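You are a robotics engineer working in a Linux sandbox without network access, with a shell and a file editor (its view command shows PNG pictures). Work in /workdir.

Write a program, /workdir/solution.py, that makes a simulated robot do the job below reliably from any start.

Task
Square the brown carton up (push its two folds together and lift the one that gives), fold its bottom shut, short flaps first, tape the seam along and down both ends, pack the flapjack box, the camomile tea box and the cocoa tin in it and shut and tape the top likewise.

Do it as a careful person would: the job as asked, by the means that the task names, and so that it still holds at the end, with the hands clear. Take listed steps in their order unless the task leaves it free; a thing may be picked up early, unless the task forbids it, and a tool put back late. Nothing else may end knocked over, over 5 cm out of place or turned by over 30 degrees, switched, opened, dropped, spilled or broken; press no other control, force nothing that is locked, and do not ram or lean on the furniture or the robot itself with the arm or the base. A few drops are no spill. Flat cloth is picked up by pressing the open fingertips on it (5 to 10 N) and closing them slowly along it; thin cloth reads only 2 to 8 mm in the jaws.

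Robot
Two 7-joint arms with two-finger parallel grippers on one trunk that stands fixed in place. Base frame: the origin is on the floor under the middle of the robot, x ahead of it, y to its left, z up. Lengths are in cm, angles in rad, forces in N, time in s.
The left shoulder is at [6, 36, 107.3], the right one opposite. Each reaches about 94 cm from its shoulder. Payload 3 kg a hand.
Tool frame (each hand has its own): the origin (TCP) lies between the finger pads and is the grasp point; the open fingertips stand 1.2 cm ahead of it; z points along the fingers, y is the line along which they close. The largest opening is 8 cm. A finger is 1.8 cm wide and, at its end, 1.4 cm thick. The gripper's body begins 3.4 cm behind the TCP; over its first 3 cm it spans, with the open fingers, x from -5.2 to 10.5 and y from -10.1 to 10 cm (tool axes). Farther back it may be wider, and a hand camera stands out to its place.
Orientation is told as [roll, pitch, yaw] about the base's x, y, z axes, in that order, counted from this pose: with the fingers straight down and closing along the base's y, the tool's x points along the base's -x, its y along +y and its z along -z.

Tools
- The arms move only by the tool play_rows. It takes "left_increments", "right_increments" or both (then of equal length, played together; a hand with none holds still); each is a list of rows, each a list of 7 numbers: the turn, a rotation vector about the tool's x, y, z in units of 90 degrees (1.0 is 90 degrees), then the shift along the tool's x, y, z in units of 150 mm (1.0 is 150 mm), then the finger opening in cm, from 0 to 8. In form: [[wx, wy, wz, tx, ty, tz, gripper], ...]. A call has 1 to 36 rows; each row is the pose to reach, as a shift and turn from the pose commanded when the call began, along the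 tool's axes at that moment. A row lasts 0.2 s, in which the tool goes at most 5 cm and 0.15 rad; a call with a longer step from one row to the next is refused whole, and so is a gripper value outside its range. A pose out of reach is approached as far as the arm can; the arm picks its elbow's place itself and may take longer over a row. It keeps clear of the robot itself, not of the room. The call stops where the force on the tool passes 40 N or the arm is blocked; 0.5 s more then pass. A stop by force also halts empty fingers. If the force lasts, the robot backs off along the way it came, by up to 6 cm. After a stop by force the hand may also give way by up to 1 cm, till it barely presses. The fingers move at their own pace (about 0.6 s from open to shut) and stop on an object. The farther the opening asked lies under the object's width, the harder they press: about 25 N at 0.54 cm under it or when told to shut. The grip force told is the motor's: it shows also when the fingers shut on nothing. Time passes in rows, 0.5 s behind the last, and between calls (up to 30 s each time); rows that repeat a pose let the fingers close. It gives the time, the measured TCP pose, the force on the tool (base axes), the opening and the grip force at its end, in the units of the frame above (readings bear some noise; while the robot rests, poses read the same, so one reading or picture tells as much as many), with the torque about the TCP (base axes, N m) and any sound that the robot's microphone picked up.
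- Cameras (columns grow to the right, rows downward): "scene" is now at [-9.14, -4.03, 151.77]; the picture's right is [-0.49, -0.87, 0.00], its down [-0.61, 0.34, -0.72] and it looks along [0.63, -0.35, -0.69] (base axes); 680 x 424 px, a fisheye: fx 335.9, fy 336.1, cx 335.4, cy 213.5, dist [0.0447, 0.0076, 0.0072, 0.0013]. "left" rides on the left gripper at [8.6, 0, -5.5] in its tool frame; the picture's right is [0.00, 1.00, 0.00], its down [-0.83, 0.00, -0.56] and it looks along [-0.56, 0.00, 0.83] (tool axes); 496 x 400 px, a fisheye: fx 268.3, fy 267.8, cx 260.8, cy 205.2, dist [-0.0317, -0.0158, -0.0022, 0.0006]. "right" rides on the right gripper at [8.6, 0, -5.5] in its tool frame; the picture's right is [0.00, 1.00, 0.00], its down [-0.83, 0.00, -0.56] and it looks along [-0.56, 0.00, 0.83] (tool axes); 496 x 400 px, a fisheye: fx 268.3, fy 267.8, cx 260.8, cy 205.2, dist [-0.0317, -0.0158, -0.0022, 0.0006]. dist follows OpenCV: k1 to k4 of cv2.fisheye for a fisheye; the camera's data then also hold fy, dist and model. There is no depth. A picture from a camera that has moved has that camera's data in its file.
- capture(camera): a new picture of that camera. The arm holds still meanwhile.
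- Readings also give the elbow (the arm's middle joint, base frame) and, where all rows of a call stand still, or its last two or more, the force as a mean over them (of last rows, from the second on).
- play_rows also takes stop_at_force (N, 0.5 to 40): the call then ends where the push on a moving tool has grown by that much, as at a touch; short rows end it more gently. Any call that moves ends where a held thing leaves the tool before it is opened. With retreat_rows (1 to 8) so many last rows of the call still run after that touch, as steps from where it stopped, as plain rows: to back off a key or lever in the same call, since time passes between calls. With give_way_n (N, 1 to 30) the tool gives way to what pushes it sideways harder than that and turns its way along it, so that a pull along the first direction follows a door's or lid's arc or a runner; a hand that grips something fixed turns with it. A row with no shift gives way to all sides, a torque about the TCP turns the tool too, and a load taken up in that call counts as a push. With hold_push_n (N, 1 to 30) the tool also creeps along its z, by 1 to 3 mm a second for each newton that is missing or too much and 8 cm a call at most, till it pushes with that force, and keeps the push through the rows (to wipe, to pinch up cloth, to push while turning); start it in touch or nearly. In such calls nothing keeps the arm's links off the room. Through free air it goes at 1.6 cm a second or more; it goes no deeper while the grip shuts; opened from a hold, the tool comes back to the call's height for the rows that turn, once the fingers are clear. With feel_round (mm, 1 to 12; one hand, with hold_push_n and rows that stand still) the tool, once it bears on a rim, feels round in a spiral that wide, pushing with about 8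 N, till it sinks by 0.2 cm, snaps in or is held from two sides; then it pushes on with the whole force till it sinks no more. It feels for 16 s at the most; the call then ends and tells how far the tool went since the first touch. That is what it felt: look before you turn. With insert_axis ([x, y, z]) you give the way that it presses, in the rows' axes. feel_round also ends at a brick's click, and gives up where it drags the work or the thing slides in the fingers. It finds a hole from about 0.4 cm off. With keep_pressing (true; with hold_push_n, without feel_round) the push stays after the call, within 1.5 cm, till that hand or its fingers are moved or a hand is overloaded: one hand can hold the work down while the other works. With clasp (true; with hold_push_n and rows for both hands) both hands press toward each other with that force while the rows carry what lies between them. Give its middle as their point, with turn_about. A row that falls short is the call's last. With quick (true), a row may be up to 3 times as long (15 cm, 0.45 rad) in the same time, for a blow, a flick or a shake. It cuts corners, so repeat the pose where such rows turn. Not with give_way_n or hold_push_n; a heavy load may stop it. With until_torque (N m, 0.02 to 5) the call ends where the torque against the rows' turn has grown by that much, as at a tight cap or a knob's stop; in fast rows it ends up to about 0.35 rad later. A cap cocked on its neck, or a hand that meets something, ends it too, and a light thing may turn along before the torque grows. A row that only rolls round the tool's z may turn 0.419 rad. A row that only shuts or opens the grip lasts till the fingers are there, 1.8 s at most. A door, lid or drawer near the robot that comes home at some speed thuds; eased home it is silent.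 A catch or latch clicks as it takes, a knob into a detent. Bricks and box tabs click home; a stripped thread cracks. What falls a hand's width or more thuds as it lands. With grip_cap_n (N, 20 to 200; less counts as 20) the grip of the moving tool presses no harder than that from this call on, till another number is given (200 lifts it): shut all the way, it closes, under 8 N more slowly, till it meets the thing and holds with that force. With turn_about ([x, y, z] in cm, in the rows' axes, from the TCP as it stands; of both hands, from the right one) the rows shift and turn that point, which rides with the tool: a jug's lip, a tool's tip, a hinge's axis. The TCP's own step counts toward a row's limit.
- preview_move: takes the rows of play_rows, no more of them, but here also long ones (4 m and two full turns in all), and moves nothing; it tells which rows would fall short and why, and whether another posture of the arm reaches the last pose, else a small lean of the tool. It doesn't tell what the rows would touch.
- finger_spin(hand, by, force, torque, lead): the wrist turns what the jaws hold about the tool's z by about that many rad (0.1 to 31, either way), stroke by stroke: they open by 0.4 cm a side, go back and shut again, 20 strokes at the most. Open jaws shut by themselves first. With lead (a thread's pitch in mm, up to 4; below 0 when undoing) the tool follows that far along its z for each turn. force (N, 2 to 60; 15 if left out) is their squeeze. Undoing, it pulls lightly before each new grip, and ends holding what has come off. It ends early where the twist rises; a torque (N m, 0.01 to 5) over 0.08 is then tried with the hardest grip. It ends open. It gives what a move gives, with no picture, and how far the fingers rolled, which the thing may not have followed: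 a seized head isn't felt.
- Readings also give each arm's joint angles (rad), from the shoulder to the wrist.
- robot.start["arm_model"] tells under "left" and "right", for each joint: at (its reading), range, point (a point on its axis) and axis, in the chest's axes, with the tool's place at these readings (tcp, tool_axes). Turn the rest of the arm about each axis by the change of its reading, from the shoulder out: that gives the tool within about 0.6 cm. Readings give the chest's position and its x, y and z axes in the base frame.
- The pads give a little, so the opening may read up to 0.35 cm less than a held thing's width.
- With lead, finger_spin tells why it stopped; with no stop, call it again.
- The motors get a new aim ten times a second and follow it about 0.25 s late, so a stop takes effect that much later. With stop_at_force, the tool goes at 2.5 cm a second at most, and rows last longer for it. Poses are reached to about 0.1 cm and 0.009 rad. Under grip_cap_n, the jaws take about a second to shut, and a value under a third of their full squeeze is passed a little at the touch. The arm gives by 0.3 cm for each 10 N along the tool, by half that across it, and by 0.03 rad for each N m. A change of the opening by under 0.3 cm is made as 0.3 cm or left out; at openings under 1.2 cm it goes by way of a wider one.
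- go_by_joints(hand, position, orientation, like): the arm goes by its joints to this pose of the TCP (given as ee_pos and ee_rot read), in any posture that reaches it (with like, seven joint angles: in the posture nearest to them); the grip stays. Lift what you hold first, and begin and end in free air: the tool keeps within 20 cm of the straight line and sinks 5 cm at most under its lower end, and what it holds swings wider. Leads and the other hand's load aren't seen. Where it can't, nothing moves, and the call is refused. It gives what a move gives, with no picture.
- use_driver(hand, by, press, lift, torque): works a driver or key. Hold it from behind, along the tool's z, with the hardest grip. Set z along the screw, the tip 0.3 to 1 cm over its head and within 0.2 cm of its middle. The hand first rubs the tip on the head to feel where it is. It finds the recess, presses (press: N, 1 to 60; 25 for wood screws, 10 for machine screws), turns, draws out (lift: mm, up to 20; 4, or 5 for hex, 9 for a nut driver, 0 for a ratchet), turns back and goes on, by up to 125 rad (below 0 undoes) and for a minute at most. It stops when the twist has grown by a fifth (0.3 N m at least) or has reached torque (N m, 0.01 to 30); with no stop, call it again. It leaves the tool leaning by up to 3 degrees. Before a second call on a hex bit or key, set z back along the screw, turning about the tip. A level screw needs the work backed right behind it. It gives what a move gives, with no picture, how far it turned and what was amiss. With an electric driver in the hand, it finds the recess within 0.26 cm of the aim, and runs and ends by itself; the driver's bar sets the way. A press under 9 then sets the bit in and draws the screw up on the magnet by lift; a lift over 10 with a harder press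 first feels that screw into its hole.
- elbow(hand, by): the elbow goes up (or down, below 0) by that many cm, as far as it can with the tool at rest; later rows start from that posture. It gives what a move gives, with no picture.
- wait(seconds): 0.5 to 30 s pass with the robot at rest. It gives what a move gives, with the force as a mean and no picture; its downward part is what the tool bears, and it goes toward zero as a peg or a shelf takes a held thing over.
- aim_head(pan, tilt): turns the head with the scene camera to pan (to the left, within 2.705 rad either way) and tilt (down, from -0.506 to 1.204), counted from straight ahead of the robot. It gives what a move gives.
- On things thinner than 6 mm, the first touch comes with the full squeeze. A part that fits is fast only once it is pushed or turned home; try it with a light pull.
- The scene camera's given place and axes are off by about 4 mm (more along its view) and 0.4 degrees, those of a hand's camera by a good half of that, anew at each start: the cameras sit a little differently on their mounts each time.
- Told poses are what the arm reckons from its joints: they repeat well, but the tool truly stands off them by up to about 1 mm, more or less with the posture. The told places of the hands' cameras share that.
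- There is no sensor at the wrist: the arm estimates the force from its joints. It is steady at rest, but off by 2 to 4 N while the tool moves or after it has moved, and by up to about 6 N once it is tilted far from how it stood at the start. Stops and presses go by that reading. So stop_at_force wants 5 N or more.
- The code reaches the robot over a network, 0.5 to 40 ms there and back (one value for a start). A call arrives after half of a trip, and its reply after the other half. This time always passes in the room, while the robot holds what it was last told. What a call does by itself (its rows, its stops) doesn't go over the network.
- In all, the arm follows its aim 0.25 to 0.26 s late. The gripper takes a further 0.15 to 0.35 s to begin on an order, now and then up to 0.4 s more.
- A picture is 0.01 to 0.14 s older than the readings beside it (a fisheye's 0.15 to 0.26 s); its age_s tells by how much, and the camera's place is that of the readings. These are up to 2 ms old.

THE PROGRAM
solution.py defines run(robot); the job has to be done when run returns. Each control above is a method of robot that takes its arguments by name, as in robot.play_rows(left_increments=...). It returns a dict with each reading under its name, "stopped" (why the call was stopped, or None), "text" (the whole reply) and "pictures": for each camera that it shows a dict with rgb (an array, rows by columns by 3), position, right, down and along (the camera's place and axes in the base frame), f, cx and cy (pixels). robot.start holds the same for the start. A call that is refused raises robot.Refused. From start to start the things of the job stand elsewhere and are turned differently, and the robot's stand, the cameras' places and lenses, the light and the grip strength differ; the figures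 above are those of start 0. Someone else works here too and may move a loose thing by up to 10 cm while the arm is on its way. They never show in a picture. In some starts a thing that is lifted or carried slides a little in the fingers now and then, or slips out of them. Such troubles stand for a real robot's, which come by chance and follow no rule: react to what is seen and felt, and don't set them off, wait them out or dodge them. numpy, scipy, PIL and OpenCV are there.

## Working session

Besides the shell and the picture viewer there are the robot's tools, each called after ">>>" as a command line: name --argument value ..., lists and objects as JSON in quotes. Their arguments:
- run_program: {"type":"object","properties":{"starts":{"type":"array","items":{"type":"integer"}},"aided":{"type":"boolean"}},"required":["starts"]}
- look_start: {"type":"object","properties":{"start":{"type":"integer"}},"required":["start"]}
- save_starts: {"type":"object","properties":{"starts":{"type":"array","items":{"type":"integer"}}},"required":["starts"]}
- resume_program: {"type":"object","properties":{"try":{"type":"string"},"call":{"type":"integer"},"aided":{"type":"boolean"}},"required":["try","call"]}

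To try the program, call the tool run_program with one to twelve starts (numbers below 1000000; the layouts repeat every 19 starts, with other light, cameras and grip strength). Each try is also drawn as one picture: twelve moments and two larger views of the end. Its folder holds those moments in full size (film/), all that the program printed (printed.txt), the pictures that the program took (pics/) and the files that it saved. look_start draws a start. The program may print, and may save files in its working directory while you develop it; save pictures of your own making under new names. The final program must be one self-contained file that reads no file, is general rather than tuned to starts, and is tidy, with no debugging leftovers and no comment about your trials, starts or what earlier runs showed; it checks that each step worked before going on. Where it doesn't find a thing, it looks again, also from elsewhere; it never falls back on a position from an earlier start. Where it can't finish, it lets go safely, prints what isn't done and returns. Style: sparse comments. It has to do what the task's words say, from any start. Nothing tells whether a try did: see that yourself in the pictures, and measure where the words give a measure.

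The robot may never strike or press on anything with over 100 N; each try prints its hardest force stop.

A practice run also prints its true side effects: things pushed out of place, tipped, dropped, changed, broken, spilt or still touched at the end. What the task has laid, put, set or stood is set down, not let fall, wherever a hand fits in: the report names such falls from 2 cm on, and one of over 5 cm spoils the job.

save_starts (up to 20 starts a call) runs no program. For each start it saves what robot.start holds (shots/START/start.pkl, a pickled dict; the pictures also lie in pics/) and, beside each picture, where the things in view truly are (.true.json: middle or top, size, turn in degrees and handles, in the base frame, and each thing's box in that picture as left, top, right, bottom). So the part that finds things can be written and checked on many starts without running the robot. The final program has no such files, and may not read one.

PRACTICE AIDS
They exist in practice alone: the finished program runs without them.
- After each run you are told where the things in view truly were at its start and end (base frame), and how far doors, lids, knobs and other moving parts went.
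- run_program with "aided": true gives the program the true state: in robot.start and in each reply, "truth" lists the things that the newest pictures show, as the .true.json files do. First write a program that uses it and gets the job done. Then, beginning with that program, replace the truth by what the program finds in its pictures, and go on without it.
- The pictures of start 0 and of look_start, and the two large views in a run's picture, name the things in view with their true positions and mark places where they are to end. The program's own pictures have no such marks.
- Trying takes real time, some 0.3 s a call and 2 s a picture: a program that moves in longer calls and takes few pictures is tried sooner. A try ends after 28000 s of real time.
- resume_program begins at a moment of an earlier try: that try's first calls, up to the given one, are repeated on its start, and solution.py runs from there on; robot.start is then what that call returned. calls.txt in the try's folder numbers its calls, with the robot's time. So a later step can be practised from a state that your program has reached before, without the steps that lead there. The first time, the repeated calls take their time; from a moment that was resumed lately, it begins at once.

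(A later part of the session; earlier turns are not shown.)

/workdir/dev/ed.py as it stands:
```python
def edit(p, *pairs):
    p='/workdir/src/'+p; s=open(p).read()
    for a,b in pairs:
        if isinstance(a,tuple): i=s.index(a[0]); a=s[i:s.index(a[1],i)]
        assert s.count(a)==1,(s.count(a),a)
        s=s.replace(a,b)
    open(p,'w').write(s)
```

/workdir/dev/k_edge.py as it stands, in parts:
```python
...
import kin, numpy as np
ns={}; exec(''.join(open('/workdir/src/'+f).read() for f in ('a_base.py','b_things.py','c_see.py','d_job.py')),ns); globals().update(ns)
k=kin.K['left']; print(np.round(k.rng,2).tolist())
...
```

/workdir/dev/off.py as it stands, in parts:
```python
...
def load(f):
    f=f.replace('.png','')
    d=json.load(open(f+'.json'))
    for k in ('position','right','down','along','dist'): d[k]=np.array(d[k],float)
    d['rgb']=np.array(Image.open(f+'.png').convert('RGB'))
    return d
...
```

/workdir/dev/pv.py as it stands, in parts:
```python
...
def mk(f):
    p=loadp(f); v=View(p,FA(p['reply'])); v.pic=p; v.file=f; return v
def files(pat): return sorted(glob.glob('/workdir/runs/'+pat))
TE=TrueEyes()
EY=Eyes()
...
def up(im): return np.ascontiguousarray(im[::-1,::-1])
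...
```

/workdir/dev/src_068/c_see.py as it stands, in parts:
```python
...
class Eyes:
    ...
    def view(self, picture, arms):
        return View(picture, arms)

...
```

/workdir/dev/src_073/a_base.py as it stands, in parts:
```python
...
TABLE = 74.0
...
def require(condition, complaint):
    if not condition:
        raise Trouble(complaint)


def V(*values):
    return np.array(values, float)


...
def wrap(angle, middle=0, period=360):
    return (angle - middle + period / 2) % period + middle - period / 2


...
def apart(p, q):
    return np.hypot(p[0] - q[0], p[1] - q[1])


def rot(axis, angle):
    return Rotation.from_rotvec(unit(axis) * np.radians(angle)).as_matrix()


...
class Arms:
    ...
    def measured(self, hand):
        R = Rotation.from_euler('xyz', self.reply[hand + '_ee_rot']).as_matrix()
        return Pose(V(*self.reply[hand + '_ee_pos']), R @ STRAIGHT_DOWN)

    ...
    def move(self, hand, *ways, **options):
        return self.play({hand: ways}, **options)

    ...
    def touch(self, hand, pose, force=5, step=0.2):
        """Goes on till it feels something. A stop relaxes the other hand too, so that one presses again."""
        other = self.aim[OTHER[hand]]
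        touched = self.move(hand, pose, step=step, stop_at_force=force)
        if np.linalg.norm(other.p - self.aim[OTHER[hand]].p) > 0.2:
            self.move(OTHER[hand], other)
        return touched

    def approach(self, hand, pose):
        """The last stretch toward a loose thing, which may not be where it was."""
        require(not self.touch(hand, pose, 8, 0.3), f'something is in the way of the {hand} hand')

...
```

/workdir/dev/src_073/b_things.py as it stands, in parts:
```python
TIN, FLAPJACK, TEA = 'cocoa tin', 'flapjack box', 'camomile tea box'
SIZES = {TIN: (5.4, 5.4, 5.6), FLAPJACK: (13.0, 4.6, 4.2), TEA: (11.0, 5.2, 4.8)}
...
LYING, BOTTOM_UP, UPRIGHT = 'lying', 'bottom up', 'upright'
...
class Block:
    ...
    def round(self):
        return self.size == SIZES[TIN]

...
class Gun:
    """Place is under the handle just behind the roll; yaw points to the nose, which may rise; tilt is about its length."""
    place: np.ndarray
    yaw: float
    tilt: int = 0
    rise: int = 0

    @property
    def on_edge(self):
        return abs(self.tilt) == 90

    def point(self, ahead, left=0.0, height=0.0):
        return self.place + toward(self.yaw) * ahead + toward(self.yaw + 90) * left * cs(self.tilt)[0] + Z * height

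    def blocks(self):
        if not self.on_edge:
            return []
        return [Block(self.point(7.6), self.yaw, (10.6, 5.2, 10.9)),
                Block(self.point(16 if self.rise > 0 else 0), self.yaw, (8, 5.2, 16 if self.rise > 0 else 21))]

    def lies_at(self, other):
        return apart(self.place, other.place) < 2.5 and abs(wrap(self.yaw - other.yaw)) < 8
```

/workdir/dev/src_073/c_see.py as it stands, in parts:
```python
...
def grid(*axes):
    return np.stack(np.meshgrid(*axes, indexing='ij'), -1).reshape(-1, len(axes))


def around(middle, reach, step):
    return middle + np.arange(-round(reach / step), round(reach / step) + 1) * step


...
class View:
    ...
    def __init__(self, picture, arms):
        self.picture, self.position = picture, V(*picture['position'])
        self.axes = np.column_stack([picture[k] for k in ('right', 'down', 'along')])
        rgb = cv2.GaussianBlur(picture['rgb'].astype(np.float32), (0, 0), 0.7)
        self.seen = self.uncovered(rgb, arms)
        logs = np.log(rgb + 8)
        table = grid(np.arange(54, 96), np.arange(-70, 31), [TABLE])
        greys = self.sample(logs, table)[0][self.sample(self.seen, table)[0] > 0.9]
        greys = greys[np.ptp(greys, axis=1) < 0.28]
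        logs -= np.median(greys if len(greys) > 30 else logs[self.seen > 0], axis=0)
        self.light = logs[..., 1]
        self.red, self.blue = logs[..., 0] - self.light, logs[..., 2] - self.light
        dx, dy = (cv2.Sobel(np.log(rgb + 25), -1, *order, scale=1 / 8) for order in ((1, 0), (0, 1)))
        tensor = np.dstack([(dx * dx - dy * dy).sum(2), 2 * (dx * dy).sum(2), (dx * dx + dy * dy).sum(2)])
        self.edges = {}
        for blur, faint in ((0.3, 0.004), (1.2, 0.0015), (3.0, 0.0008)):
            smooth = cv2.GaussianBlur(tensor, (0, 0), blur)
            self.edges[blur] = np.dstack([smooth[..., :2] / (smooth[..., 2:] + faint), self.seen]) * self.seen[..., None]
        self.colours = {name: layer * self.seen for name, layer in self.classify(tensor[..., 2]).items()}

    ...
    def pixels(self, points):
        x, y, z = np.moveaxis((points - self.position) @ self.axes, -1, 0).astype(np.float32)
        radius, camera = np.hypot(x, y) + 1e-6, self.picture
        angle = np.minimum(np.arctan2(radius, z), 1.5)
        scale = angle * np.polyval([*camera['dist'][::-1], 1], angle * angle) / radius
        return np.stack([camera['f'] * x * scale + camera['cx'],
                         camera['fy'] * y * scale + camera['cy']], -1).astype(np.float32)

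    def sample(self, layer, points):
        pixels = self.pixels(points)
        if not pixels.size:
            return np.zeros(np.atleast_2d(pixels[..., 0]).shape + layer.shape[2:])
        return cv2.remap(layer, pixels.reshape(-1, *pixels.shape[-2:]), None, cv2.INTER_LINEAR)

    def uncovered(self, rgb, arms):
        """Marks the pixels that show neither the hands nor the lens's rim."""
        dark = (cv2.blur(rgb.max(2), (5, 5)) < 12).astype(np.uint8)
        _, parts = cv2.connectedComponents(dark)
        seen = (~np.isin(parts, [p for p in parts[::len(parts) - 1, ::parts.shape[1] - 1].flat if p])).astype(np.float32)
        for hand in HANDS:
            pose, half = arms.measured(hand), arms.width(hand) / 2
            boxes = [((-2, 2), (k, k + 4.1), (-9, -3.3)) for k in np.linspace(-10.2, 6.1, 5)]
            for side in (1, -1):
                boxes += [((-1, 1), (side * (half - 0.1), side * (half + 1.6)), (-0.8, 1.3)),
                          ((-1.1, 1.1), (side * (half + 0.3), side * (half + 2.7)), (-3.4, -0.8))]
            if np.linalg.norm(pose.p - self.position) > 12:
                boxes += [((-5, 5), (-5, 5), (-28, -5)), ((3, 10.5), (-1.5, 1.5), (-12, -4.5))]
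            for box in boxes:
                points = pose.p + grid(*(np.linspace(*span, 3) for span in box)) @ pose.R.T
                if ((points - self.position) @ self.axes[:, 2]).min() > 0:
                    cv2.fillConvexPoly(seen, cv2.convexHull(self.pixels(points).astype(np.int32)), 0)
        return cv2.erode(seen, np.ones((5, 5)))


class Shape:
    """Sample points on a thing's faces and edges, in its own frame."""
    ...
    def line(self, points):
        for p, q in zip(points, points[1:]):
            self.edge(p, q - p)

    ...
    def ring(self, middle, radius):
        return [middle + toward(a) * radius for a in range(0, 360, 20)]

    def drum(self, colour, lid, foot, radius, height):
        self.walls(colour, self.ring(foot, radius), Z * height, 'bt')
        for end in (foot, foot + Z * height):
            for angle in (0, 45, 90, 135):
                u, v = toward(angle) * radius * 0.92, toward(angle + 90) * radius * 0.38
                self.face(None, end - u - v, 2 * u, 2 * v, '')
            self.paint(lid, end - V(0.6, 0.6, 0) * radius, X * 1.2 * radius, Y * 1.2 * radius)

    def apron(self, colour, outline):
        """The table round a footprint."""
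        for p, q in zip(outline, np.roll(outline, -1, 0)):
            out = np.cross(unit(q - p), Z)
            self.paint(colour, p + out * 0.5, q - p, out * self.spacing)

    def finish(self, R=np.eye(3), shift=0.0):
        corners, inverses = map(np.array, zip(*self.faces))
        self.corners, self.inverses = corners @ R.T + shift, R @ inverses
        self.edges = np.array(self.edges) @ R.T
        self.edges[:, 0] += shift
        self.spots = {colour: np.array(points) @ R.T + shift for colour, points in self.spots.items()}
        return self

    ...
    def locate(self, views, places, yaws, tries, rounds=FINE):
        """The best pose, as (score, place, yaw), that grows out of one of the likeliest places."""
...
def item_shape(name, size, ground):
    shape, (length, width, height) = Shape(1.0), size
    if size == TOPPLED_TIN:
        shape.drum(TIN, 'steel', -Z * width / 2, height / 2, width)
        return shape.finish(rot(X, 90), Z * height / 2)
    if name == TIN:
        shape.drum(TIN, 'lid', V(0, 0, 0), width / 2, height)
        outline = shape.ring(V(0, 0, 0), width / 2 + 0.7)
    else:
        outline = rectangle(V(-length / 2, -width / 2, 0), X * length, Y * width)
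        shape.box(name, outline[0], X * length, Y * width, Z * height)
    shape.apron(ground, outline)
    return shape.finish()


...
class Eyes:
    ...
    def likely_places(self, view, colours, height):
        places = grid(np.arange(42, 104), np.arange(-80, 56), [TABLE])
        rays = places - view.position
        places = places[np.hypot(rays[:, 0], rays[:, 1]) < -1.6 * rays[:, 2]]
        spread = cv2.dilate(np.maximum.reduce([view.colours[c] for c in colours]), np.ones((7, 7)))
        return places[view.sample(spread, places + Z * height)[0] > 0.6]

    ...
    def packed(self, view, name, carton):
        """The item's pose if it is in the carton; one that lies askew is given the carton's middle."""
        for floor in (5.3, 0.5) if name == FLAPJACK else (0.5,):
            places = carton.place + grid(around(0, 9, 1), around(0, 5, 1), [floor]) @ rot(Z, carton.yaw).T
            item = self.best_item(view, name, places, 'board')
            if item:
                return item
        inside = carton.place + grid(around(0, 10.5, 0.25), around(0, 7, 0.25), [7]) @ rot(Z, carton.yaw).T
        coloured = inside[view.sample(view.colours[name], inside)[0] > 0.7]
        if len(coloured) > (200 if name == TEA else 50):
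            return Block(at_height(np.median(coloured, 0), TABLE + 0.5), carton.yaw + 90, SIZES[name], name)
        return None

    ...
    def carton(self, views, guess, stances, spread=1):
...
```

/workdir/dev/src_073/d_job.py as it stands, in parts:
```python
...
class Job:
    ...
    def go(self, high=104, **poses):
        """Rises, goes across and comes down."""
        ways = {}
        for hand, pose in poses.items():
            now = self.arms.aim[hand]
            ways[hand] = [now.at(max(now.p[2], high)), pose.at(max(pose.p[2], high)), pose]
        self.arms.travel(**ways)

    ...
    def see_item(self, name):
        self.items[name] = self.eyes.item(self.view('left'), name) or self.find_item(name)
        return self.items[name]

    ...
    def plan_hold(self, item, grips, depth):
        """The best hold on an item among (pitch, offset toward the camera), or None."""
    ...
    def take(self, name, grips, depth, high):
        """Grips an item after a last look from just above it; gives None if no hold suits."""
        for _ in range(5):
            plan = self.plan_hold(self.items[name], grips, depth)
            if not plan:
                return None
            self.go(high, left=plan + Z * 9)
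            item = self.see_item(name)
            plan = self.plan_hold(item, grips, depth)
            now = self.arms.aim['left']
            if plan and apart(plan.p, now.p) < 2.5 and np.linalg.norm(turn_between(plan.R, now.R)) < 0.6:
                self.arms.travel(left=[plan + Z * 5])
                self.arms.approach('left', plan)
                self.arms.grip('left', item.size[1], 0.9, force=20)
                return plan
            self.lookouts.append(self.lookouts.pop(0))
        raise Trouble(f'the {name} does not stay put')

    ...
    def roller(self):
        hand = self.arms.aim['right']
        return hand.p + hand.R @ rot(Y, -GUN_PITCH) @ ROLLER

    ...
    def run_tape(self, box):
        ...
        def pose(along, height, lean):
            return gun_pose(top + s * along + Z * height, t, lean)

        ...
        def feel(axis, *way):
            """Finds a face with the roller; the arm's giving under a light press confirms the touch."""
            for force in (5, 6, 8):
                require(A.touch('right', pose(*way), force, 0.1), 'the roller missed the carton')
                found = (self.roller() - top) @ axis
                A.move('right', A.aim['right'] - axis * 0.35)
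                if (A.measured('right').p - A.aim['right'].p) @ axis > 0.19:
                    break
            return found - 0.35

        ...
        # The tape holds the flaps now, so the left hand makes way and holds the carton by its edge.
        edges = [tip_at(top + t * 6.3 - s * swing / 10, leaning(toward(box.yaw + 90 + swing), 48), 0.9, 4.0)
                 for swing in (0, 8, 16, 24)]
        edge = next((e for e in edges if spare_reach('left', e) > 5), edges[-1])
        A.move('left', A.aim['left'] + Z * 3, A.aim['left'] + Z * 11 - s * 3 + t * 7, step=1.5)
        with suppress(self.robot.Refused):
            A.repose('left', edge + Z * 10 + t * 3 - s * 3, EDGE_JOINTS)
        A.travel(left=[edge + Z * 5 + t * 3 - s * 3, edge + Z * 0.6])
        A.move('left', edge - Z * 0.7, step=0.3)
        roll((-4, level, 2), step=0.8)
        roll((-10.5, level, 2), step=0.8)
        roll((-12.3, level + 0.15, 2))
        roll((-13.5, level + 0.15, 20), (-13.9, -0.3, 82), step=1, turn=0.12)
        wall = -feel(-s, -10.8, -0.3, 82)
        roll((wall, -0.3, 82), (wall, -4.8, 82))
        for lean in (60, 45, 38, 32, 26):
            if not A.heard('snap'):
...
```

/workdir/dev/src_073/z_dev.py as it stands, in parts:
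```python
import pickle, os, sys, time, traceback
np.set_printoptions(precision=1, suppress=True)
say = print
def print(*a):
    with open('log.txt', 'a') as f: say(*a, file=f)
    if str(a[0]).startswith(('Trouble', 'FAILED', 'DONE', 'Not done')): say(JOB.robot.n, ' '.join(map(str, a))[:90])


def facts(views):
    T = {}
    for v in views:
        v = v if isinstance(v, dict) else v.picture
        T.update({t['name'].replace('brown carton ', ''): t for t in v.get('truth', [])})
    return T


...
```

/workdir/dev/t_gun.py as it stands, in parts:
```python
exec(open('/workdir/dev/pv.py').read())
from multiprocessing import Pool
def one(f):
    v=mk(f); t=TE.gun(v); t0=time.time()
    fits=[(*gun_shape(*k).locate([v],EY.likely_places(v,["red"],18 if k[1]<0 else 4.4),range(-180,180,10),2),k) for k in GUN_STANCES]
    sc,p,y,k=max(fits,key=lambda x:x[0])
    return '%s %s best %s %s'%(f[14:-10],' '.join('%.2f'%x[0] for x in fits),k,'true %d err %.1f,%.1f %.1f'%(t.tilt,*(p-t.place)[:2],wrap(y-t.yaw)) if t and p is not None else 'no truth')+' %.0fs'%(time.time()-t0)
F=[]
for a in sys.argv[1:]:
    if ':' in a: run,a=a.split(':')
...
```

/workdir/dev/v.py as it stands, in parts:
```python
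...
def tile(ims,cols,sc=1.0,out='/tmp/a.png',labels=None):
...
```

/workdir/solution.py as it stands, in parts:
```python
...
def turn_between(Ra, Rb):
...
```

```bash
cd /workdir && echo 49; sed -n '/== 8/,/== 9/p' runs/073_start49/log.txt | cut -c1-150 | tail -62 | head -62; grep -h 'edge repose' runs/073*/log.txt | cut -c1-130 | head -8; grep -h 'set down' runs/073*/log.txt | awk '{print $3}' | sort -n | tail -3
```

```text
49
== 8 shut and tape the top 340
  344 carton 1.18 upright (61.9,-3.4) -28.1 sk87 r-8 l-10 f0 n0  | true upright (61.9,-3.3) -28.0 sk87 r-6 l-8 n-0 f0 3s
  354 carton 1.17 upright (61.9,-3.3) -27.6 sk87 r-3 l-9 f60 n0  | true upright (61.9,-3.2) -28.0 sk87 r-6 l-8 n-0 f57 3s
  364 carton 1.17 upright (61.8,-3.3) -27.8 sk87 r-4 l-9 f60 n57  | true upright (61.8,-3.2) -27.0 sk87 r-6 l-8 n56 f56 3s
  384 carton 1.14 upright (61.6,-3.4) -29.6 sk89 r93 l92 f92 n81  | true upright (61.7,-3.2) -30.0 sk88 r90 l90 n90 f90 
  389 gun 0.96 (66.5,-44.3) -99.3   | true (66.7,-43.3) -100.0  
    grip right 2.21 32.0
    14.0,-4.5,-65 d0.15,-0.10 F2,-4 T-0.20 w2.19 L20 
    feel 5 11.85 gives 0.32
    11.5,-4.5,-65 d0.35,0.08 F11,-4 T-0.55 w2.19 L26 
    11.5,-3.6,-68 d0.33,-0.17 F11,-5 T-0.77 w2.19 L26 r
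    11.5,-2.4,-72 d0.35,-0.08 F10,-4 T-0.65 w2.19 L26 
    11.5,-1.0,-77 d0.36,-0.01 F11,-4 T-0.42 w2.19 L25 r
    11.5,-0.1,-80 d0.19,0.36 F7,-0 T0.22 w2.19 L25 r
    10.6,1.1,0 d-0.10,0.07 F2,-3 T0.04 w2.19 L25 
    10.0,2.0,2 d-0.01,0.06 F2,-4 T0.03 w2.19 L25 
    feel 5 0.49 gives 0.34
    3.0,0.1,2 d0.05,0.31 F3,4 T-0.08 w2.19 L21 rr
    edge repose [ 0.7  0.1 -0.1  2.5  0.1 -0.2 -0.1] [-0.   0.6  0.4  1.7  0.7  1.2 -2.1] [ 1.3 -3.5  4.3] None clock: 917.5
    -4.0,0.1,2 d0.11,0.34 F3,6 T0.09 w2.19 L14 rr
    -10.5,0.1,2 d0.10,0.33 F3,4 T0.07 w2.19 L14 rr
    -12.3,0.3,2 d-0.02,-0.08 F1,-4 T-0.01 w2.19 L14 
    -13.9,-0.3,82 d-0.04,-0.13 F1,-4 T0.39 w2.19 L14 
    feel 5 11.80 gives 0.11
  at 422 Trouble ['attempt:1647', '<lambda>:1659', 'seal:1481', 'run_tape:1447', 'feel:1416', 'require:25'] [-2.  -2.3 15.3] [-6.2 -0.8 -0.1] 3.94 2.1
Trouble: the roller missed the carton
  436 carton 1.23 upright (63.0,-3.9) -29.6 sk86 r90 l90 f90 n90 TAPED  | true upright (63.0,-3.7) -29.0 sk88 r90 l90 n90 f90 
  436 untaped 1.23 1  
  439 untaped 1.23 1  
  442 untaped 1.23 1  
  447 carton 1.16 upright (63.1,-4.1) -28.4 sk86 r90 l90 f90 n90 TAPED  | true upright (63.0,-3.7) -29.0 sk88 r90 l90 n90 f90 
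  452 gun 0.97 (66.1,-44.6) -100.2   | true (66.2,-43.5) -101.0  
    grip right 2.21 32.1
    14.0,-4.5,-65 d-0.00,-0.17 F1,-3 T-0.22 w2.19 L18 
    feel 5 11.69 gives 0.26
    11.3,-4.5,-65 d0.34,-0.04 F8,-5 T-0.83 w2.19 L22 
    11.3,-3.6,-68 d0.32,-0.13 F10,-4 T-0.95 w2.19 L23 r
    11.3,-2.4,-72 d0.31,-0.13 F9,-3 T-0.81 w2.19 L24 
    11.3,-1.0,-77 d0.29,-0.06 F9,-3 T-0.40 w2.19 L23 r
    11.3,-0.1,-80 d0.14,0.33 F5,-2 T-0.01 w2.19 L23 r
    10.5,1.1,0 d-0.10,0.05 F2,-5 T-0.10 w2.19 L23 
    9.9,2.0,2 d-0.02,0.00 F1,-4 T-0.05 w2.19 L23 
    feel 5 0.49 gives 0.30
    3.0,0.1,2 d0.02,0.34 F4,5 T-0.14 w2.19 L23 rr
    edge repose [-0.2  0.2  0.5  2.2 -1.6 -0.   1.4] [-0.   0.6  0.4  1.6  0.7  1.2 -2.1] [ 0.3 -2.6  5.3] None clock: 1059.4
    -4.0,0.1,2 d0.04,0.32 F3,6 T-0.01 w2.19 L14 rr
    -10.5,0.1,2 d0.02,0.33 F4,5 T-0.11 w2.19 L14 rr
    -12.3,0.3,2 d0.00,-0.11 F2,-5 T-0.10 w2.19 L14 
    -13.9,-0.3,82 d-0.00,-0.21 F1,-4 T0.20 w2.21 L14 
    feel 5 12.07 gives 0.33
    -11.7,-4.8,82 d-0.37,-0.18 F-6,-2 T0.24 w2.19 L15 r
    -11.7,-4.8,60 d-0.25,-0.22 F-2,-4 T0.63 w2.19 L14 
    -11.7,-4.8,45 d-0.35,-0.21 F-3,-3 T0.56 w2.19 L15 
    -11.7,-4.8,38 d-0.61,-0.13 F-6,-1 T0.68 w2.21 L14 S
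    -13.7,-4.8,36 d0.05,-0.06 F0,-5 T0.15 w2.21 L15 
  500 carton 1.22 upright (63.3,-4.0) -29.1 sk86 r90 l90 f90 n90 TAPED  | true upright (63.3,-3.9) -28.0 sk87 r90 l90 n90 f90 
  500 untaped 1.22 0  
  500 untaped 1.22 0  
  500 untaped 1.22 0  
== 9 put the tape gun back 500
    edge repose [ 0.3 -0.   0.2  2.5  0.1 -0.  -0.1] [-0.1  0.7  0.4  1.3  0.5  1.5 -2. ] [3.7 1.9 6.7] None clock: 429.9
    edge repose [ 0.9  0.2 -0.4  2.5 -0.1 -0.2  0.2] [-0.   0.6  0.4  1.6  0.7  1.2 -2.1] [2.6 2.3 7.5] None clock: 874.3
    edge repose [ 0.2 -0.   0.3  2.5  0.1 -0.  -0. ] [-0.1  0.6  0.4  1.4  0.6  1.5 -2. ] [-2.  -0.7  6.4] None clock: 493.4
    edge repose [ 0.7  0.1 -0.1  2.5  0.2 -0.2 -0.1] [-0.   0.6  0.4  1.7  0.7  1.2 -2.1] [-3.5 -1.1  6.3] None clock: 1157.3
    edge repose [ 0.3 -0.   0.2  2.5 -0.1 -0.   0.1] [-0.1  0.6  0.4  1.4  0.6  1.4 -2. ] [-0.7 -0.4  8.5] None clock: 429.3
    edge repose [ 0.6  0.1 -0.1  2.5  0.1 -0.2 -0. ] [ 0.   0.6  0.3  1.5  0.6  1.4 -2.1] [-2.6 -0.4  6.8] None clock: 860.0
    edge repose [ 0.4 -0.   0.1  2.5  0.1 -0.  -0.1] [-0.1  0.6  0.4  1.4  0.6  1.4 -2. ] [ 4.6 -1.1  6. ] None clock: 424.6
    edge repose [ 0.4  0.1  0.1  2.5  0.1 -0.2 -0.1] [-0.   0.6  0.3  1.6  0.6  1.3 -2.1] [ 4.1 -0.8  4.2] None clock: 950.7
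0.10
0.33
1.96
```

```bash
cd /workdir && grep -B3 -A3 'set down 1.96' runs/073*/log.txt | cut -c1-130; cat dev/t_items.py; cat dev/pv.py | head -40; python dev/v.py 3 0.9 073_start45:267 073_start45:314 073_start41:315 073_start41:253 073_start41:259 073_start41:303
```

```text
runs/073_start41/log.txt-== 1 clear the table 5
runs/073_start41/log.txt-  9 item 0.60 flap (68.7,16.9) 23 h4.2  | true flap (68.9,16.9) 23 h4.2 
runs/073_start41/log.txt-    grip left 4.59 19.2
runs/073_start41/log.txt:    set down 1.96 off 14 [-0.5  0.1  2.2]
runs/073_start41/log.txt-  19 item 0.89 coco (60.9,-2.4) 0 h5.6  | true coco (60.9,-2.8) -109 h5.6 
runs/073_start41/log.txt-    grip left 5.36 18.4
runs/073_start41/log.txt-    set down -0.20 off 6 [-0.8 -1.   1. ]
exec(open('/workdir/dev/pv.py').read())
from multiprocessing import Pool
def one(f):
    v=mk(f); out=[]
    for n in SIZES:
        b=EY.item(v,n); t=TE.item(v,n)
        seen=v.sample(v.seen,t.place+grid([-2,0,2],[-2,0,2],[3])).mean() if t else 0
        out.append((n,f[14:-9],EY.score,bool(b),seen,apart(b.place,t.place) if b and t else -1,abs(wrap(b.yaw-t.yaw,0,180)) if b and t and n!=TIN else 0,brief(b)))
    return out
F=[f for pat in sys.argv[1:] for f in files(pat+'/*_left.pkl')]
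def keep(f):
    p=pickle.load(open(f,'rb')); return p['stage'] in ('look round','clear the table') or p['stage']=='pack the three things' and p['reply']['left_ee_pos'][2]<95
rows=sum(Pool(2).map(one,list(filter(keep,F))),[])
for n in SIZES:
    R=[r for r in rows if r[0]==n]; ok=[r for r in R if r[3] and 0<=r[5]<1 and r[6]<5]
    print(n,len(R),'good',len(ok),'scores',np.percentile([r[2] for r in ok],[0,10,50]).round(2),'max err %.2f %.1f'%(max(r[5] for r in ok),max(r[6] for r in ok)))
    for r in R:
        if r not in ok and (r[3] or r[4]>0.8 or r[2]>0.42): print('   %s %.2f found=%d seen %.1f err %.1f %.0f %s'%r[1:])
import sys,glob,pickle,os,time,json; sys.path.insert(0,'/workdir/dev')
from v import loadp,find,tile
R_=lambda f: open('/workdir/src/'+f).read()
exec(R_('a_base.py')+R_('b_things.py')+R_('c_see.py'))
TRUTH=False
exec(R_('z_dev.py').split('class Counting')[0].replace('def print(','def _print(')); exec('def brief'+R_('z_dev.py').split('def brief')[1].split('def logged')[0])
class FA(Arms):
    def __init__(self,r): self.reply=r
def mk(f):
    p=loadp(f); v=View(p,FA(p['reply'])); v.pic=p; v.file=f; return v
def files(pat): return sorted(glob.glob('/workdir/runs/'+pat))
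TE=TrueEyes()
EY=Eyes()
def draw(v,shape,place,yaw,im=None,col=(0,255,0)):
    im=v.pic['rgb'].copy() if im is None else im; R=rot(Z,yaw); P=shape.edges[:,0]; P=P[shape.visible(P,(v.position-place)@R)]
    for x,y in v.pixels(place+P@R.T): cv2.circle(im,(int(x*16),int(y*16)),10,col,-1,cv2.LINE_AA,4)
    return im
def up(im): return np.ascontiguousarray(im[::-1,::-1])
def truth_at(v):
    return v
```

View /tmp/a.png

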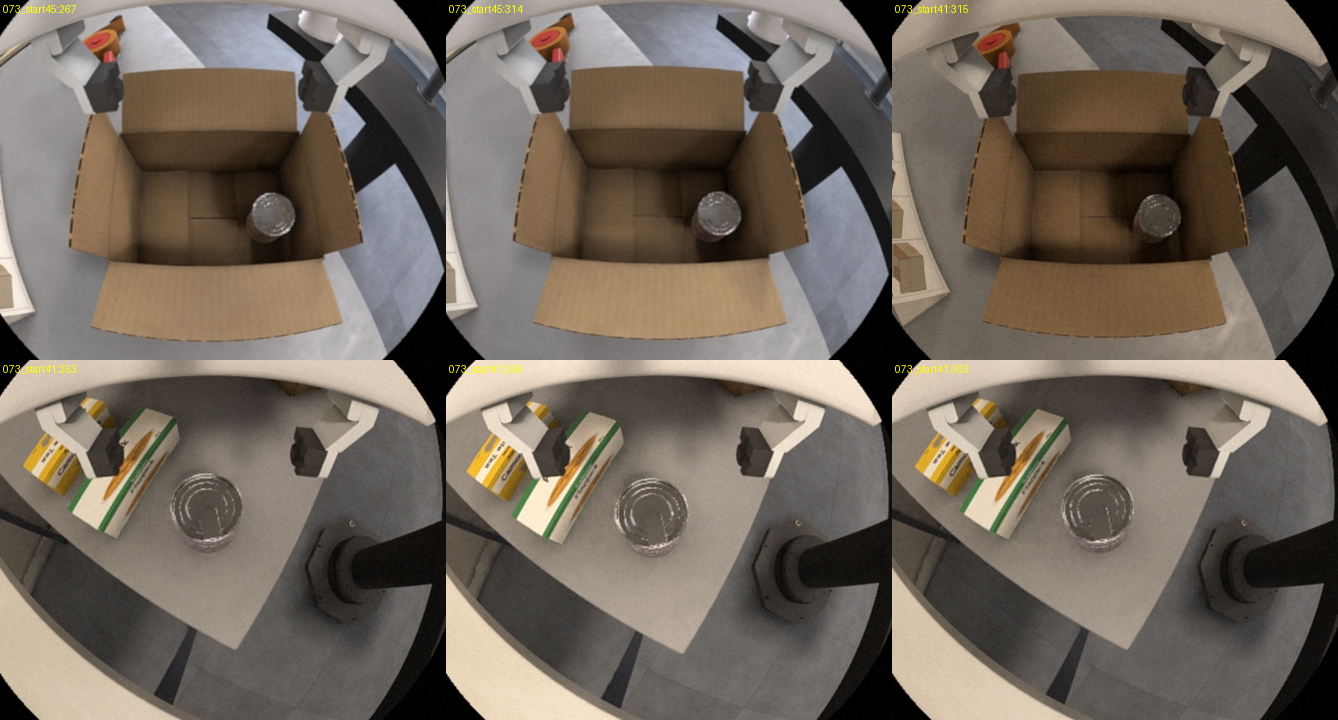

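```bash
cd /workdir && nproc && cat > dev/t_lid.py <<'E'
exec(open('/workdir/dev/pv.py').read())
ims=[];L=[]
for d in sorted(glob.glob('runs/07[03]*'))+sorted(glob.glob('runs/069*')):
    n=0
    for f in sorted(glob.glob(d+'/*_left.pkl')):
        p=pickle.load(open(f,'rb'))
        t=facts([p]).get(TIN)
        if not t or p['stage'] not in ('clear the table','pack the three things'): continue
        c=V(*t['centre'])
        if apart(c,p['reply']['left_ee_pos'])>2 or p['reply']['left_ee_pos'][2]>95: continue
        v=mk(f); x,y=v.pixels(c[None]+Z*2)[0].astype(int)
        ims.append(up(v.pic['rgb'][y-64:y+64,x-64:x+64])); L.append(d[-2:]+':%d'%p['call']); n+=1
        if n==1+(d[5:8]=='073'): break
tile(ims,12,0.9,labels=L)
E
python dev/t_lid.py
```

```text
2
```

View /tmp/a.png

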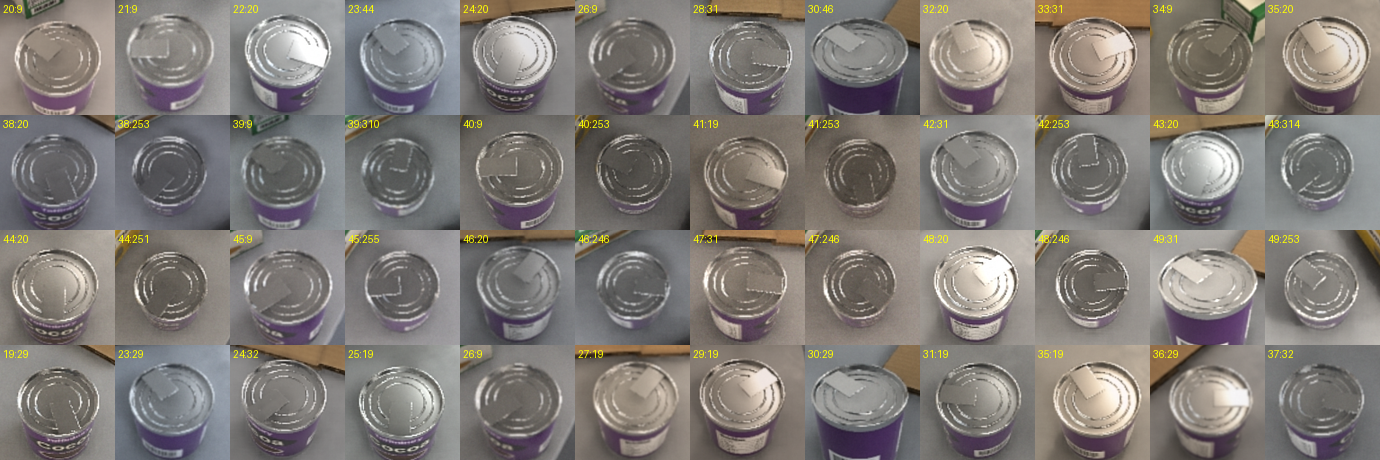

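```bash
cd /workdir && cat > dev/t_tin2.py <<'E'
exec(open('/workdir/dev/pv.py').read())
from multiprocessing import Pool
def variant(k, ground):
    shape=Shape(1.0); o=V(0,0,0)
    lid={0:'lid',1:'steel',2:'steel',3:'steel'}[k] if ground=='bare' else {0:'lid',1:'clear',2:'clear',3:'grey'}[k]
    shape.drum(TIN,lid,o,2.7,5.6)
    if k in (1,2,3):
        shape.line(shape.ring(Z*5.6,2.0))
    if k in (2,3):
        shape.spots.setdefault('lid',[]).extend(shape.ring(Z*5.6,2.45))
    if k==3: shape.line(shape.ring(Z*5.6,1.5))
    shape.apron(ground,shape.ring(o,3.4))
    return shape.finish()
def one(f):
    v=mk(f); v.colours['grey']=v.colours['steel']*2; t=facts([v]).get(TIN); r=v.pic['reply']; c=TE.carton([v],None,None)
    inside=v.pic['stage'].startswith('pack') and abs(r['left_ee_pos'][2]-102)<1 and c
    if inside: places=c.place+grid(around(0,9,1),around(0,5,1),[0.5])@rot(Z,c.yaw).T
    else: places=EY.likely_places(v,(TIN,'lid'),5)
    tp=V(*t['centre']) if t else None
    isin=bool(t and c and c.stance==UPRIGHT and apart(tp,c.place)<11)
    vis=bool(t) and isin==bool(inside) and v.sample(v.seen,tp+grid([-2,0,2],[-2,0,2],[2.8])).mean()>0.8
    out=[]
    for k in range(4):
        sh=variant(k,'board' if inside else 'bare')
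        s,p,_=sh.locate([v],places,[0],6)
        far=places[np.linalg.norm((places-tp)[:,:2],axis=1)>7] if t else places
        s2,p2,_=sh.locate([v],far,[0],4)
        if p2 is not None and t and apart(p2,tp)<4.5: s2=-1
        out.append((s,apart(p,tp) if t and p is not None else -1,s2))
    return f[14:-9],bool(inside),vis,bool(t),out
F=[f for pat in sys.argv[1:] for f in files(pat+'/*_left.pkl')]
def keep(f):
    p=pickle.load(open(f,'rb')); q=p['reply']['left_ee_pos']
    return p['stage'] in ('look round','clear the table') or p['stage']=='pack the three things' and abs(q[2]-108.6)>.5
rows=Pool(2).map(one,list(filter(keep,F)))
pickle.dump(rows,open('/tmp/tin2.pkl','wb'))
for inside in (False,True):
    R=[r for r in rows if r[1]==inside]; P=[r for r in R if r[2]]
    print('inside',inside,len(R),'visible',len(P))
    for k in range(4):
        good=[r[4][k][0] for r in P if r[4][k][1]<1]
        F_=sorted(((r[4][k][2],r[0]) for r in R if r[3] or inside),reverse=True)
        print(k,'good',len(good),np.percentile(good,[0,3,10,50]).round(2).tolist(),'err %.2f'%np.mean([r[4][k][1] for r in P if r[4][k][1]<1]),'false',[('%.2f'%a,b) for a,b in F_[:3]])
E
sed -i 's/^np.set_printoptions(precision=1/np.set_printoptions(precision=2/' /dev/null; time python dev/t_tin2.py '073*' '070*' 2>&1 | tail -12
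```

```text
inside False 222 visible 101
0 good 99 [0.37, 0.39, 0.56, 0.86] err 0.30 false [('0.49', '070_start26/330'), ('0.49', '070_start33/297'), ('0.49', '070_start24/283')]
1 good 99 [0.33, 0.34, 0.5, 0.78] err 0.31 false [('0.48', '070_start24/283'), ('0.48', '070_start33/297'), ('0.47', '073_start45/343')]
2 good 99 [0.52, 0.54, 0.59, 0.87] err 0.31 false [('0.39', '070_start32/301'), ('0.39', '070_start26/330'), ('0.38', '073_start38/294')]
3 good 100 [0.47, 0.5, 0.54, 0.81] err 0.31 false [('0.40', '070_start32/301'), ('0.35', '073_start49/266'), ('0.34', '073_start39/050')]
inside True 73 visible 70
0 good 20 [0.45, 0.46, 0.46, 0.56] err 0.52 false [('0.51', '070_start23/306'), ('0.50', '070_start26/342'), ('0.50', '070_start32/340')]
1 good 13 [0.49, 0.5, 0.52, 0.6] err 0.77 false [('0.55', '070_start23/306'), ('0.54', '073_start46/299'), ('0.54', '070_start26/342')]
2 good 63 [0.4, 0.44, 0.44, 0.54] err 0.41 false [('0.43', '070_start23/306'), ('0.43', '070_start26/342'), ('0.43', '070_start32/340')]
3 good 57 [0.3, 0.35, 0.37, 0.47] err 0.42 false [('0.38', '070_start23/306'), ('0.37', '070_start32/340'), ('0.37', '070_start26/342')]sed: couldn't edit /dev/null: not a regular file

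real	0m50.666s
user	1m37.001s
sys	0m3.048s
```

```bash
cd /workdir && python - <<'E'
exec(open('dev/ed.py').read())
edit('c_see.py',
("""        shape.drum(TIN, 'lid', V(0, 0, 0), width / 2, height)
""","""        shape.drum(TIN, 'clear' if ground == 'board' else 'steel', V(0, 0, 0), width / 2, height)
        shape.line(shape.ring(Z * height, 2.0))
        shape.spots['lid'] = shape.ring(Z * height, 2.45)
"""),
("""        coloured = inside[view.sample(view.colours[name], inside)[0] > 0.7]
        if len(coloured) > (200 if name == TEA else 50):
""","""        layer = np.maximum(view.colours[name], view.colours['steel'] * 2 * (name == TIN))
        coloured = inside[view.sample(layer, inside)[0] > 0.7]
        if len(coloured) > {TIN: 130, TEA: 200, FLAPJACK: 50}[name]:
"""))
E
cat > dev/t_in.py <<'E'
exec(open('/workdir/dev/pv.py').read())
from multiprocessing import Pool
def one(f):
    v=mk(f); T=facts([v]); c=eval(v.pic['guess'],{**globals(),'array':np.array,'np':np})
    IN=[n for n in SIZES if n in T and apart(V(*T[n]['centre']),c.place)<11]
    inside=c.place+grid(around(0,10.5,.25),around(0,7,.25),[7])@rot(Z,c.yaw).T
    out=[]
    for n in SIZES:
        layer=np.maximum(v.colours[n],v.colours['steel']*2*(n==TIN)); P=inside[v.sample(layer,inside)[0]>.7]
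        b=EY.packed(v,n,c)
        out.append((n,tuple(x[:3] for x in IN),len(P),bool(b),apart(b.place,V(*T[n]['centre'])) if b and n in IN else -1,apart(np.median(P,0),V(*T[n]['centre'])) if len(P) and n in IN else -1,f[14:-9]))
    return out
def keep(f):
    p=pickle.load(open(f,'rb')); return p['stage'].startswith('pack') and abs(p['reply']['left_ee_pos'][2]-102)<1
rows=sum(Pool(2).map(one,list(filter(keep,[f for pat in sys.argv[1:] for f in files(pat+'/*_left.pkl')]))),[])
for key in sorted({r[:2] for r in rows}):
    R=[r for r in rows if r[:2]==key]
    print(key[0][:4],key[1],len(R),'count',np.percentile([r[2] for r in R],[0,50,100]).tolist(),'found',sum(r[3] for r in R),'err %.1f median err %.1f'%(max(r[4] for r in R),max(r[5] for r in R)))
E
python dev/t_in.py '073*' '070*' '069*'; python dev/t_items.py '073*' '069*' 2>&1 | tail -40 | cut -c1-100
```

```text
camo () 3 count [0.0, 0.0, 0.0] found 0 err -1.0 median err -1.0
camo ('coc',) 33 count [0.0, 0.0, 0.0] found 0 err -1.0 median err -1.0
camo ('coc', 'cam') 32 count [475.0, 527.0, 575.0] found 32 err 0.6 median err 1.2
camo ('coc', 'fla', 'cam') 30 count [0.0, 8.0, 51.0] found 0 err -1.0 median err 7.2
coco () 3 count [0.0, 0.0, 3.0] found 0 err -1.0 median err -1.0
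coco ('coc',) 33 count [286.0, 353.0, 383.0] found 33 err 1.1 median err 0.9
coco ('coc', 'cam') 32 count [195.0, 346.5, 482.0] found 32 err 1.8 median err 1.8
coco ('coc', 'fla', 'cam') 30 count [228.0, 831.0, 957.0] found 30 err 5.6 median err 5.6
flap () 3 count [0.0, 0.0, 0.0] found 0 err -1.0 median err -1.0
flap ('coc',) 33 count [0.0, 0.0, 0.0] found 0 err -1.0 median err -1.0
flap ('coc', 'cam') 32 count [0.0, 0.0, 0.0] found 0 err -1.0 median err -1.0
flap ('coc', 'fla', 'cam') 30 count [205.0, 271.0, 317.0] found 30 err 0.6 median err 2.3
multiprocessing.pool.RemoteTraceback: 
"""
Traceback (most recent call last):
  File "/workdir/dev/t_items.py", line 8, in one
    out.append((n,f[14:-9],EY.score,bool(b),seen,apart(b.place,t.place) if b and t else -1,abs(wrap(
                           ^^^^^^^^
AttributeError: 'Eyes' object has no attribute 'score'
"""

The above exception was the direct cause of the following exception:

Traceback (most recent call last):
  File "/workdir/dev/t_items.py", line 13, in <module>
    rows=sum(Pool(2).map(one,list(filter(keep,F))),[])
             ~~~~~~~~~~~^^^^^^^^^^^^^^^^^^^^^^^^^^
AttributeError: 'Eyes' object has no attribute 'score'
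```

```bash
cd /workdir && sed -i 's/EY.score/SCORE[0]/g' dev/t_items.py dev/t_gun.py dev/t_box.py && python dev/t_items.py '073*' '069*' 2>&1 | tail -42 | cut -c1-100
```

```text
cocoa tin 198 good 99 scores [0.5 0.6 0.9] max err 0.79 0.0
   073_start43/009 0.81 found=1 seen 1.0 err 1.1 0 coco (56.6,8.8) 0 h5.6
   069_start24/009 0.88 found=1 seen 1.0 err 1.1 0 coco (56.6,9.5) 0 h5.6
   069_start25/038 -1.00 found=0 seen 0.9 err -1.0 0 None
   069_start36/019 0.87 found=1 seen 1.0 err 1.6 0 coco (56.9,-11.9) 0 h5.6
flapjack box 198 good 121 scores [0.5 0.6 0.8] max err 0.97 3.2
   073_start38/253 -1.00 found=0 seen 1.0 err -1.0 0 None
   073_start40/009 -1.00 found=0 seen 1.0 err -1.0 0 None
   073_start41/323 0.52 found=1 seen 1.0 err 3.4 1 flap (67.5,33.3) 92 h4.2
   073_start46/267 0.70 found=1 seen 1.0 err 1.2 1 flap (77.5,33.1) 91 h4.2
   073_start47/267 0.53 found=1 seen 1.0 err 1.7 1 flap (67.4,33.0) 93 h4.2
   069_start24/046 -1.00 found=0 seen 1.0 err -1.0 0 None
   069_start24/062 -1.00 found=0 seen 1.0 err -1.0 0 None
   069_start25/292 0.53 found=1 seen 0.1 err 6.9 87 flap (72.7,36.6) 4 h4.2
   069_start37/276 0.52 found=1 seen 1.0 err 2.0 0 flap (67.8,33.0) 92 h4.2
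camomile tea box 198 good 120 scores [0.7 0.9 1. ] max err 0.69 4.2
   073_start41/268 0.55 found=1 seen 0.2 err 4.0 90 camo (77.8,33.8) 1 h4.8
   073_start41/274 0.55 found=1 seen 0.2 err 4.0 90 camo (77.8,33.8) 2 h4.8
   073_start41/303 0.55 found=1 seen 0.2 err 4.2 89 camo (78.0,33.9) 2 h4.8
   073_start45/255 0.49 found=1 seen 0.1 err 4.4 84 camo (72.5,36.4) -6 h4.8
   073_start45/293 0.48 found=1 seen 0.1 err 4.3 84 camo (72.6,36.4) -6 h4.8
   073_start48/246 0.63 found=1 seen 0.3 err 4.0 89 camo (77.9,36.0) 1 h4.8
   069_start19/311 0.59 found=1 seen 0.3 err 3.9 88 camo (80.8,36.3) 2 h4.8
   069_start29/249 0.53 found=1 seen 0.2 err 3.0 88 camo (76.0,35.9) 1 h4.8
   069_start36/009 0.74 found=1 seen 0.9 err 1.1 1 camo (75.7,4.9) 123 h4.8
   069_start37/256 0.46 found=1 seen 0.3 err 3.5 88 camo (76.8,36.2) 2 h4.8
```

```bash
cd /workdir && python - <<'E'
exec(open('dev/ed.py').read())
edit('d_job.py',
(("            plan = self.plan_hold(self.items[name], grips, depth)\n", "                self.arms.approach('left', plan)"),
"""            before = self.items[name]
            plan = self.plan_hold(before, grips, depth)
            if not plan:
                return None
            self.go(high, left=plan + Z * 9)
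            item = self.see_item(name)
            plan = self.plan_hold(item, grips, depth)
            if plan and apart(item.place, before.place) < 2.5 and abs(wrap(item.yaw - before.yaw, 0, 180)) < 20:
                self.go(high if apart(plan.p, self.arms.aim['left'].p) > 7 else TABLE, left=plan + Z * 5)
"""),
("""                require(A.touch('right', pose(*way), force, 0.1), 'the roller missed the carton')
                found = (self.roller() - top) @ axis
""","""                touched = A.touch('right', pose(*way), force, 0.1)
                require(touched or force > 5, 'the roller missed the carton')
                found = (self.roller() - top) @ axis
"""),
("if (A.measured('right').p - A.aim['right'].p) @ axis > 0.19:", "if not touched or (A.measured('right').p - A.aim['right'].p) @ axis > 0.19:"),
("A.move('left', edge - Z * 0.7, step=0.3)", "A.move('left', edge - Z * 0.95, step=0.3)"),
)
E
grep -n "def take" -A22 src/d_job.py | head -26; grep -h 'feel ' runs/07[03]*/log.txt | awk '{print $2, ($5<0.19?"weak":"ok"), ($3>5?"wall":"top")}' | sort | uniq -c;  grep -h -B1 -A2 -E 'feel .* gives (-|0\.[01])' runs/07[03]*/log.txt | cut -c1-70 | head -60
```

```text
152:    def take(self, name, grips, depth, high):
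153-        """Grips an item after a last look from just above it; gives None if no hold suits."""
154-        for _ in range(5):
155-            before = self.items[name]
156-            plan = self.plan_hold(before, grips, depth)
157-            if not plan:
158-                return None
159-            self.go(high, left=plan + Z * 9)
160-            item = self.see_item(name)
161-            plan = self.plan_hold(item, grips, depth)
162-            if plan and apart(item.place, before.place) < 2.5 and abs(wrap(item.yaw - before.yaw, 0, 180)) < 20:
163-                self.go(high if apart(plan.p, self.arms.aim['left'].p) > 7 else TABLE, left=plan + Z * 5)
164-                self.arms.approach('left', plan)
165-                self.arms.grip('left', item.size[1], 0.9, force=20)
166-                return plan
167-            self.lookouts.append(self.lookouts.pop(0))
168-        raise Trouble(f'the {name} does not stay put')
169-
170-    def rake(self, name, high):
171-        """Draws an item that no hold reaches toward the arm, with the fingertips on its top."""
172-        for again in (True, False):
173-            item = self.items[name]
174-            way = unit(at_height(SHOULDER['left'] - item.place, 0))
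--
600:    def take_gun(self):
601-        A, gun = self.arms, self.bring_gun(GUN_READY)
     46 5 ok top
     90 5 ok wall
      1 5 weak wall
    -13.9,-0.3,82 d-0.04,-0.13 F1,-4 T0.39 w2.19 L14 
    feel 5 11.80 gives 0.11
  at 422 Trouble ['attempt:1647', '<lambda>:1659', 'seal:1481', 'run_t
Trouble: the roller missed the carton
```

```bash
cd /workdir && python - <<'E'
exec(open('dev/ed.py').read())
edit('d_job.py',
("""                self.go(high if apart(plan.p, self.arms.aim['left'].p) > 7 else TABLE, left=plan + Z * 5)
""","""                now = self.arms.aim['left']
                above = apart(plan.p, now.p) < 5 and np.linalg.norm(turn_between(plan.R, now.R)) < 0.6
                self.go(TABLE if above else high, left=plan + Z * 5)
"""))
edit('b_things.py',
('''    """Place is under the handle just behind the roll; yaw points to the nose, which may rise; tilt is about its length."""''',
 '''    """Place is under the handle just behind the roll and yaw points to the nose; tilt is about its length."""'''))
edit('c_see.py',
("""            self.edges[blur] = np.dstack([smooth[..., :2] / (smooth[..., 2:] + faint), self.seen]) * self.seen[..., None]
""","""            bearing = smooth[..., :2] / (smooth[..., 2:] + faint)
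            self.edges[blur] = np.dstack([bearing * self.seen[..., None], self.seen])
"""),
("""        seen = (~np.isin(parts, [p for p in parts[::len(parts) - 1, ::parts.shape[1] - 1].flat if p])).astype(np.float32)
""","""        corners = parts[[0, 0, -1, -1], [0, -1, 0, -1]]
        seen = (~np.isin(parts, corners[corners > 0])).astype(np.float32)
"""))
E
python mk.py --final; awk 'length>120' solution.py; grep -n -B4 -A1 '^def run' solution.py; python -m pyflakes solution.py 2>&1 | head; ls runs/073_start49/film
```

```text
1668-                ('put the tape gun back', self.put_gun_back)]
1669-
1670-
1671-
1672:def run(robot):
1673-    job = Job(robot)
python3.13: No module named pyflakes
00_0s.png
01_43s.png
02_81s.png
03_124s.png
04_179s.png
05_259s.png
06_402s.png
07_566s.png
08_728s.png
09_855s.png
10_996s.png
11_1158s.png
```

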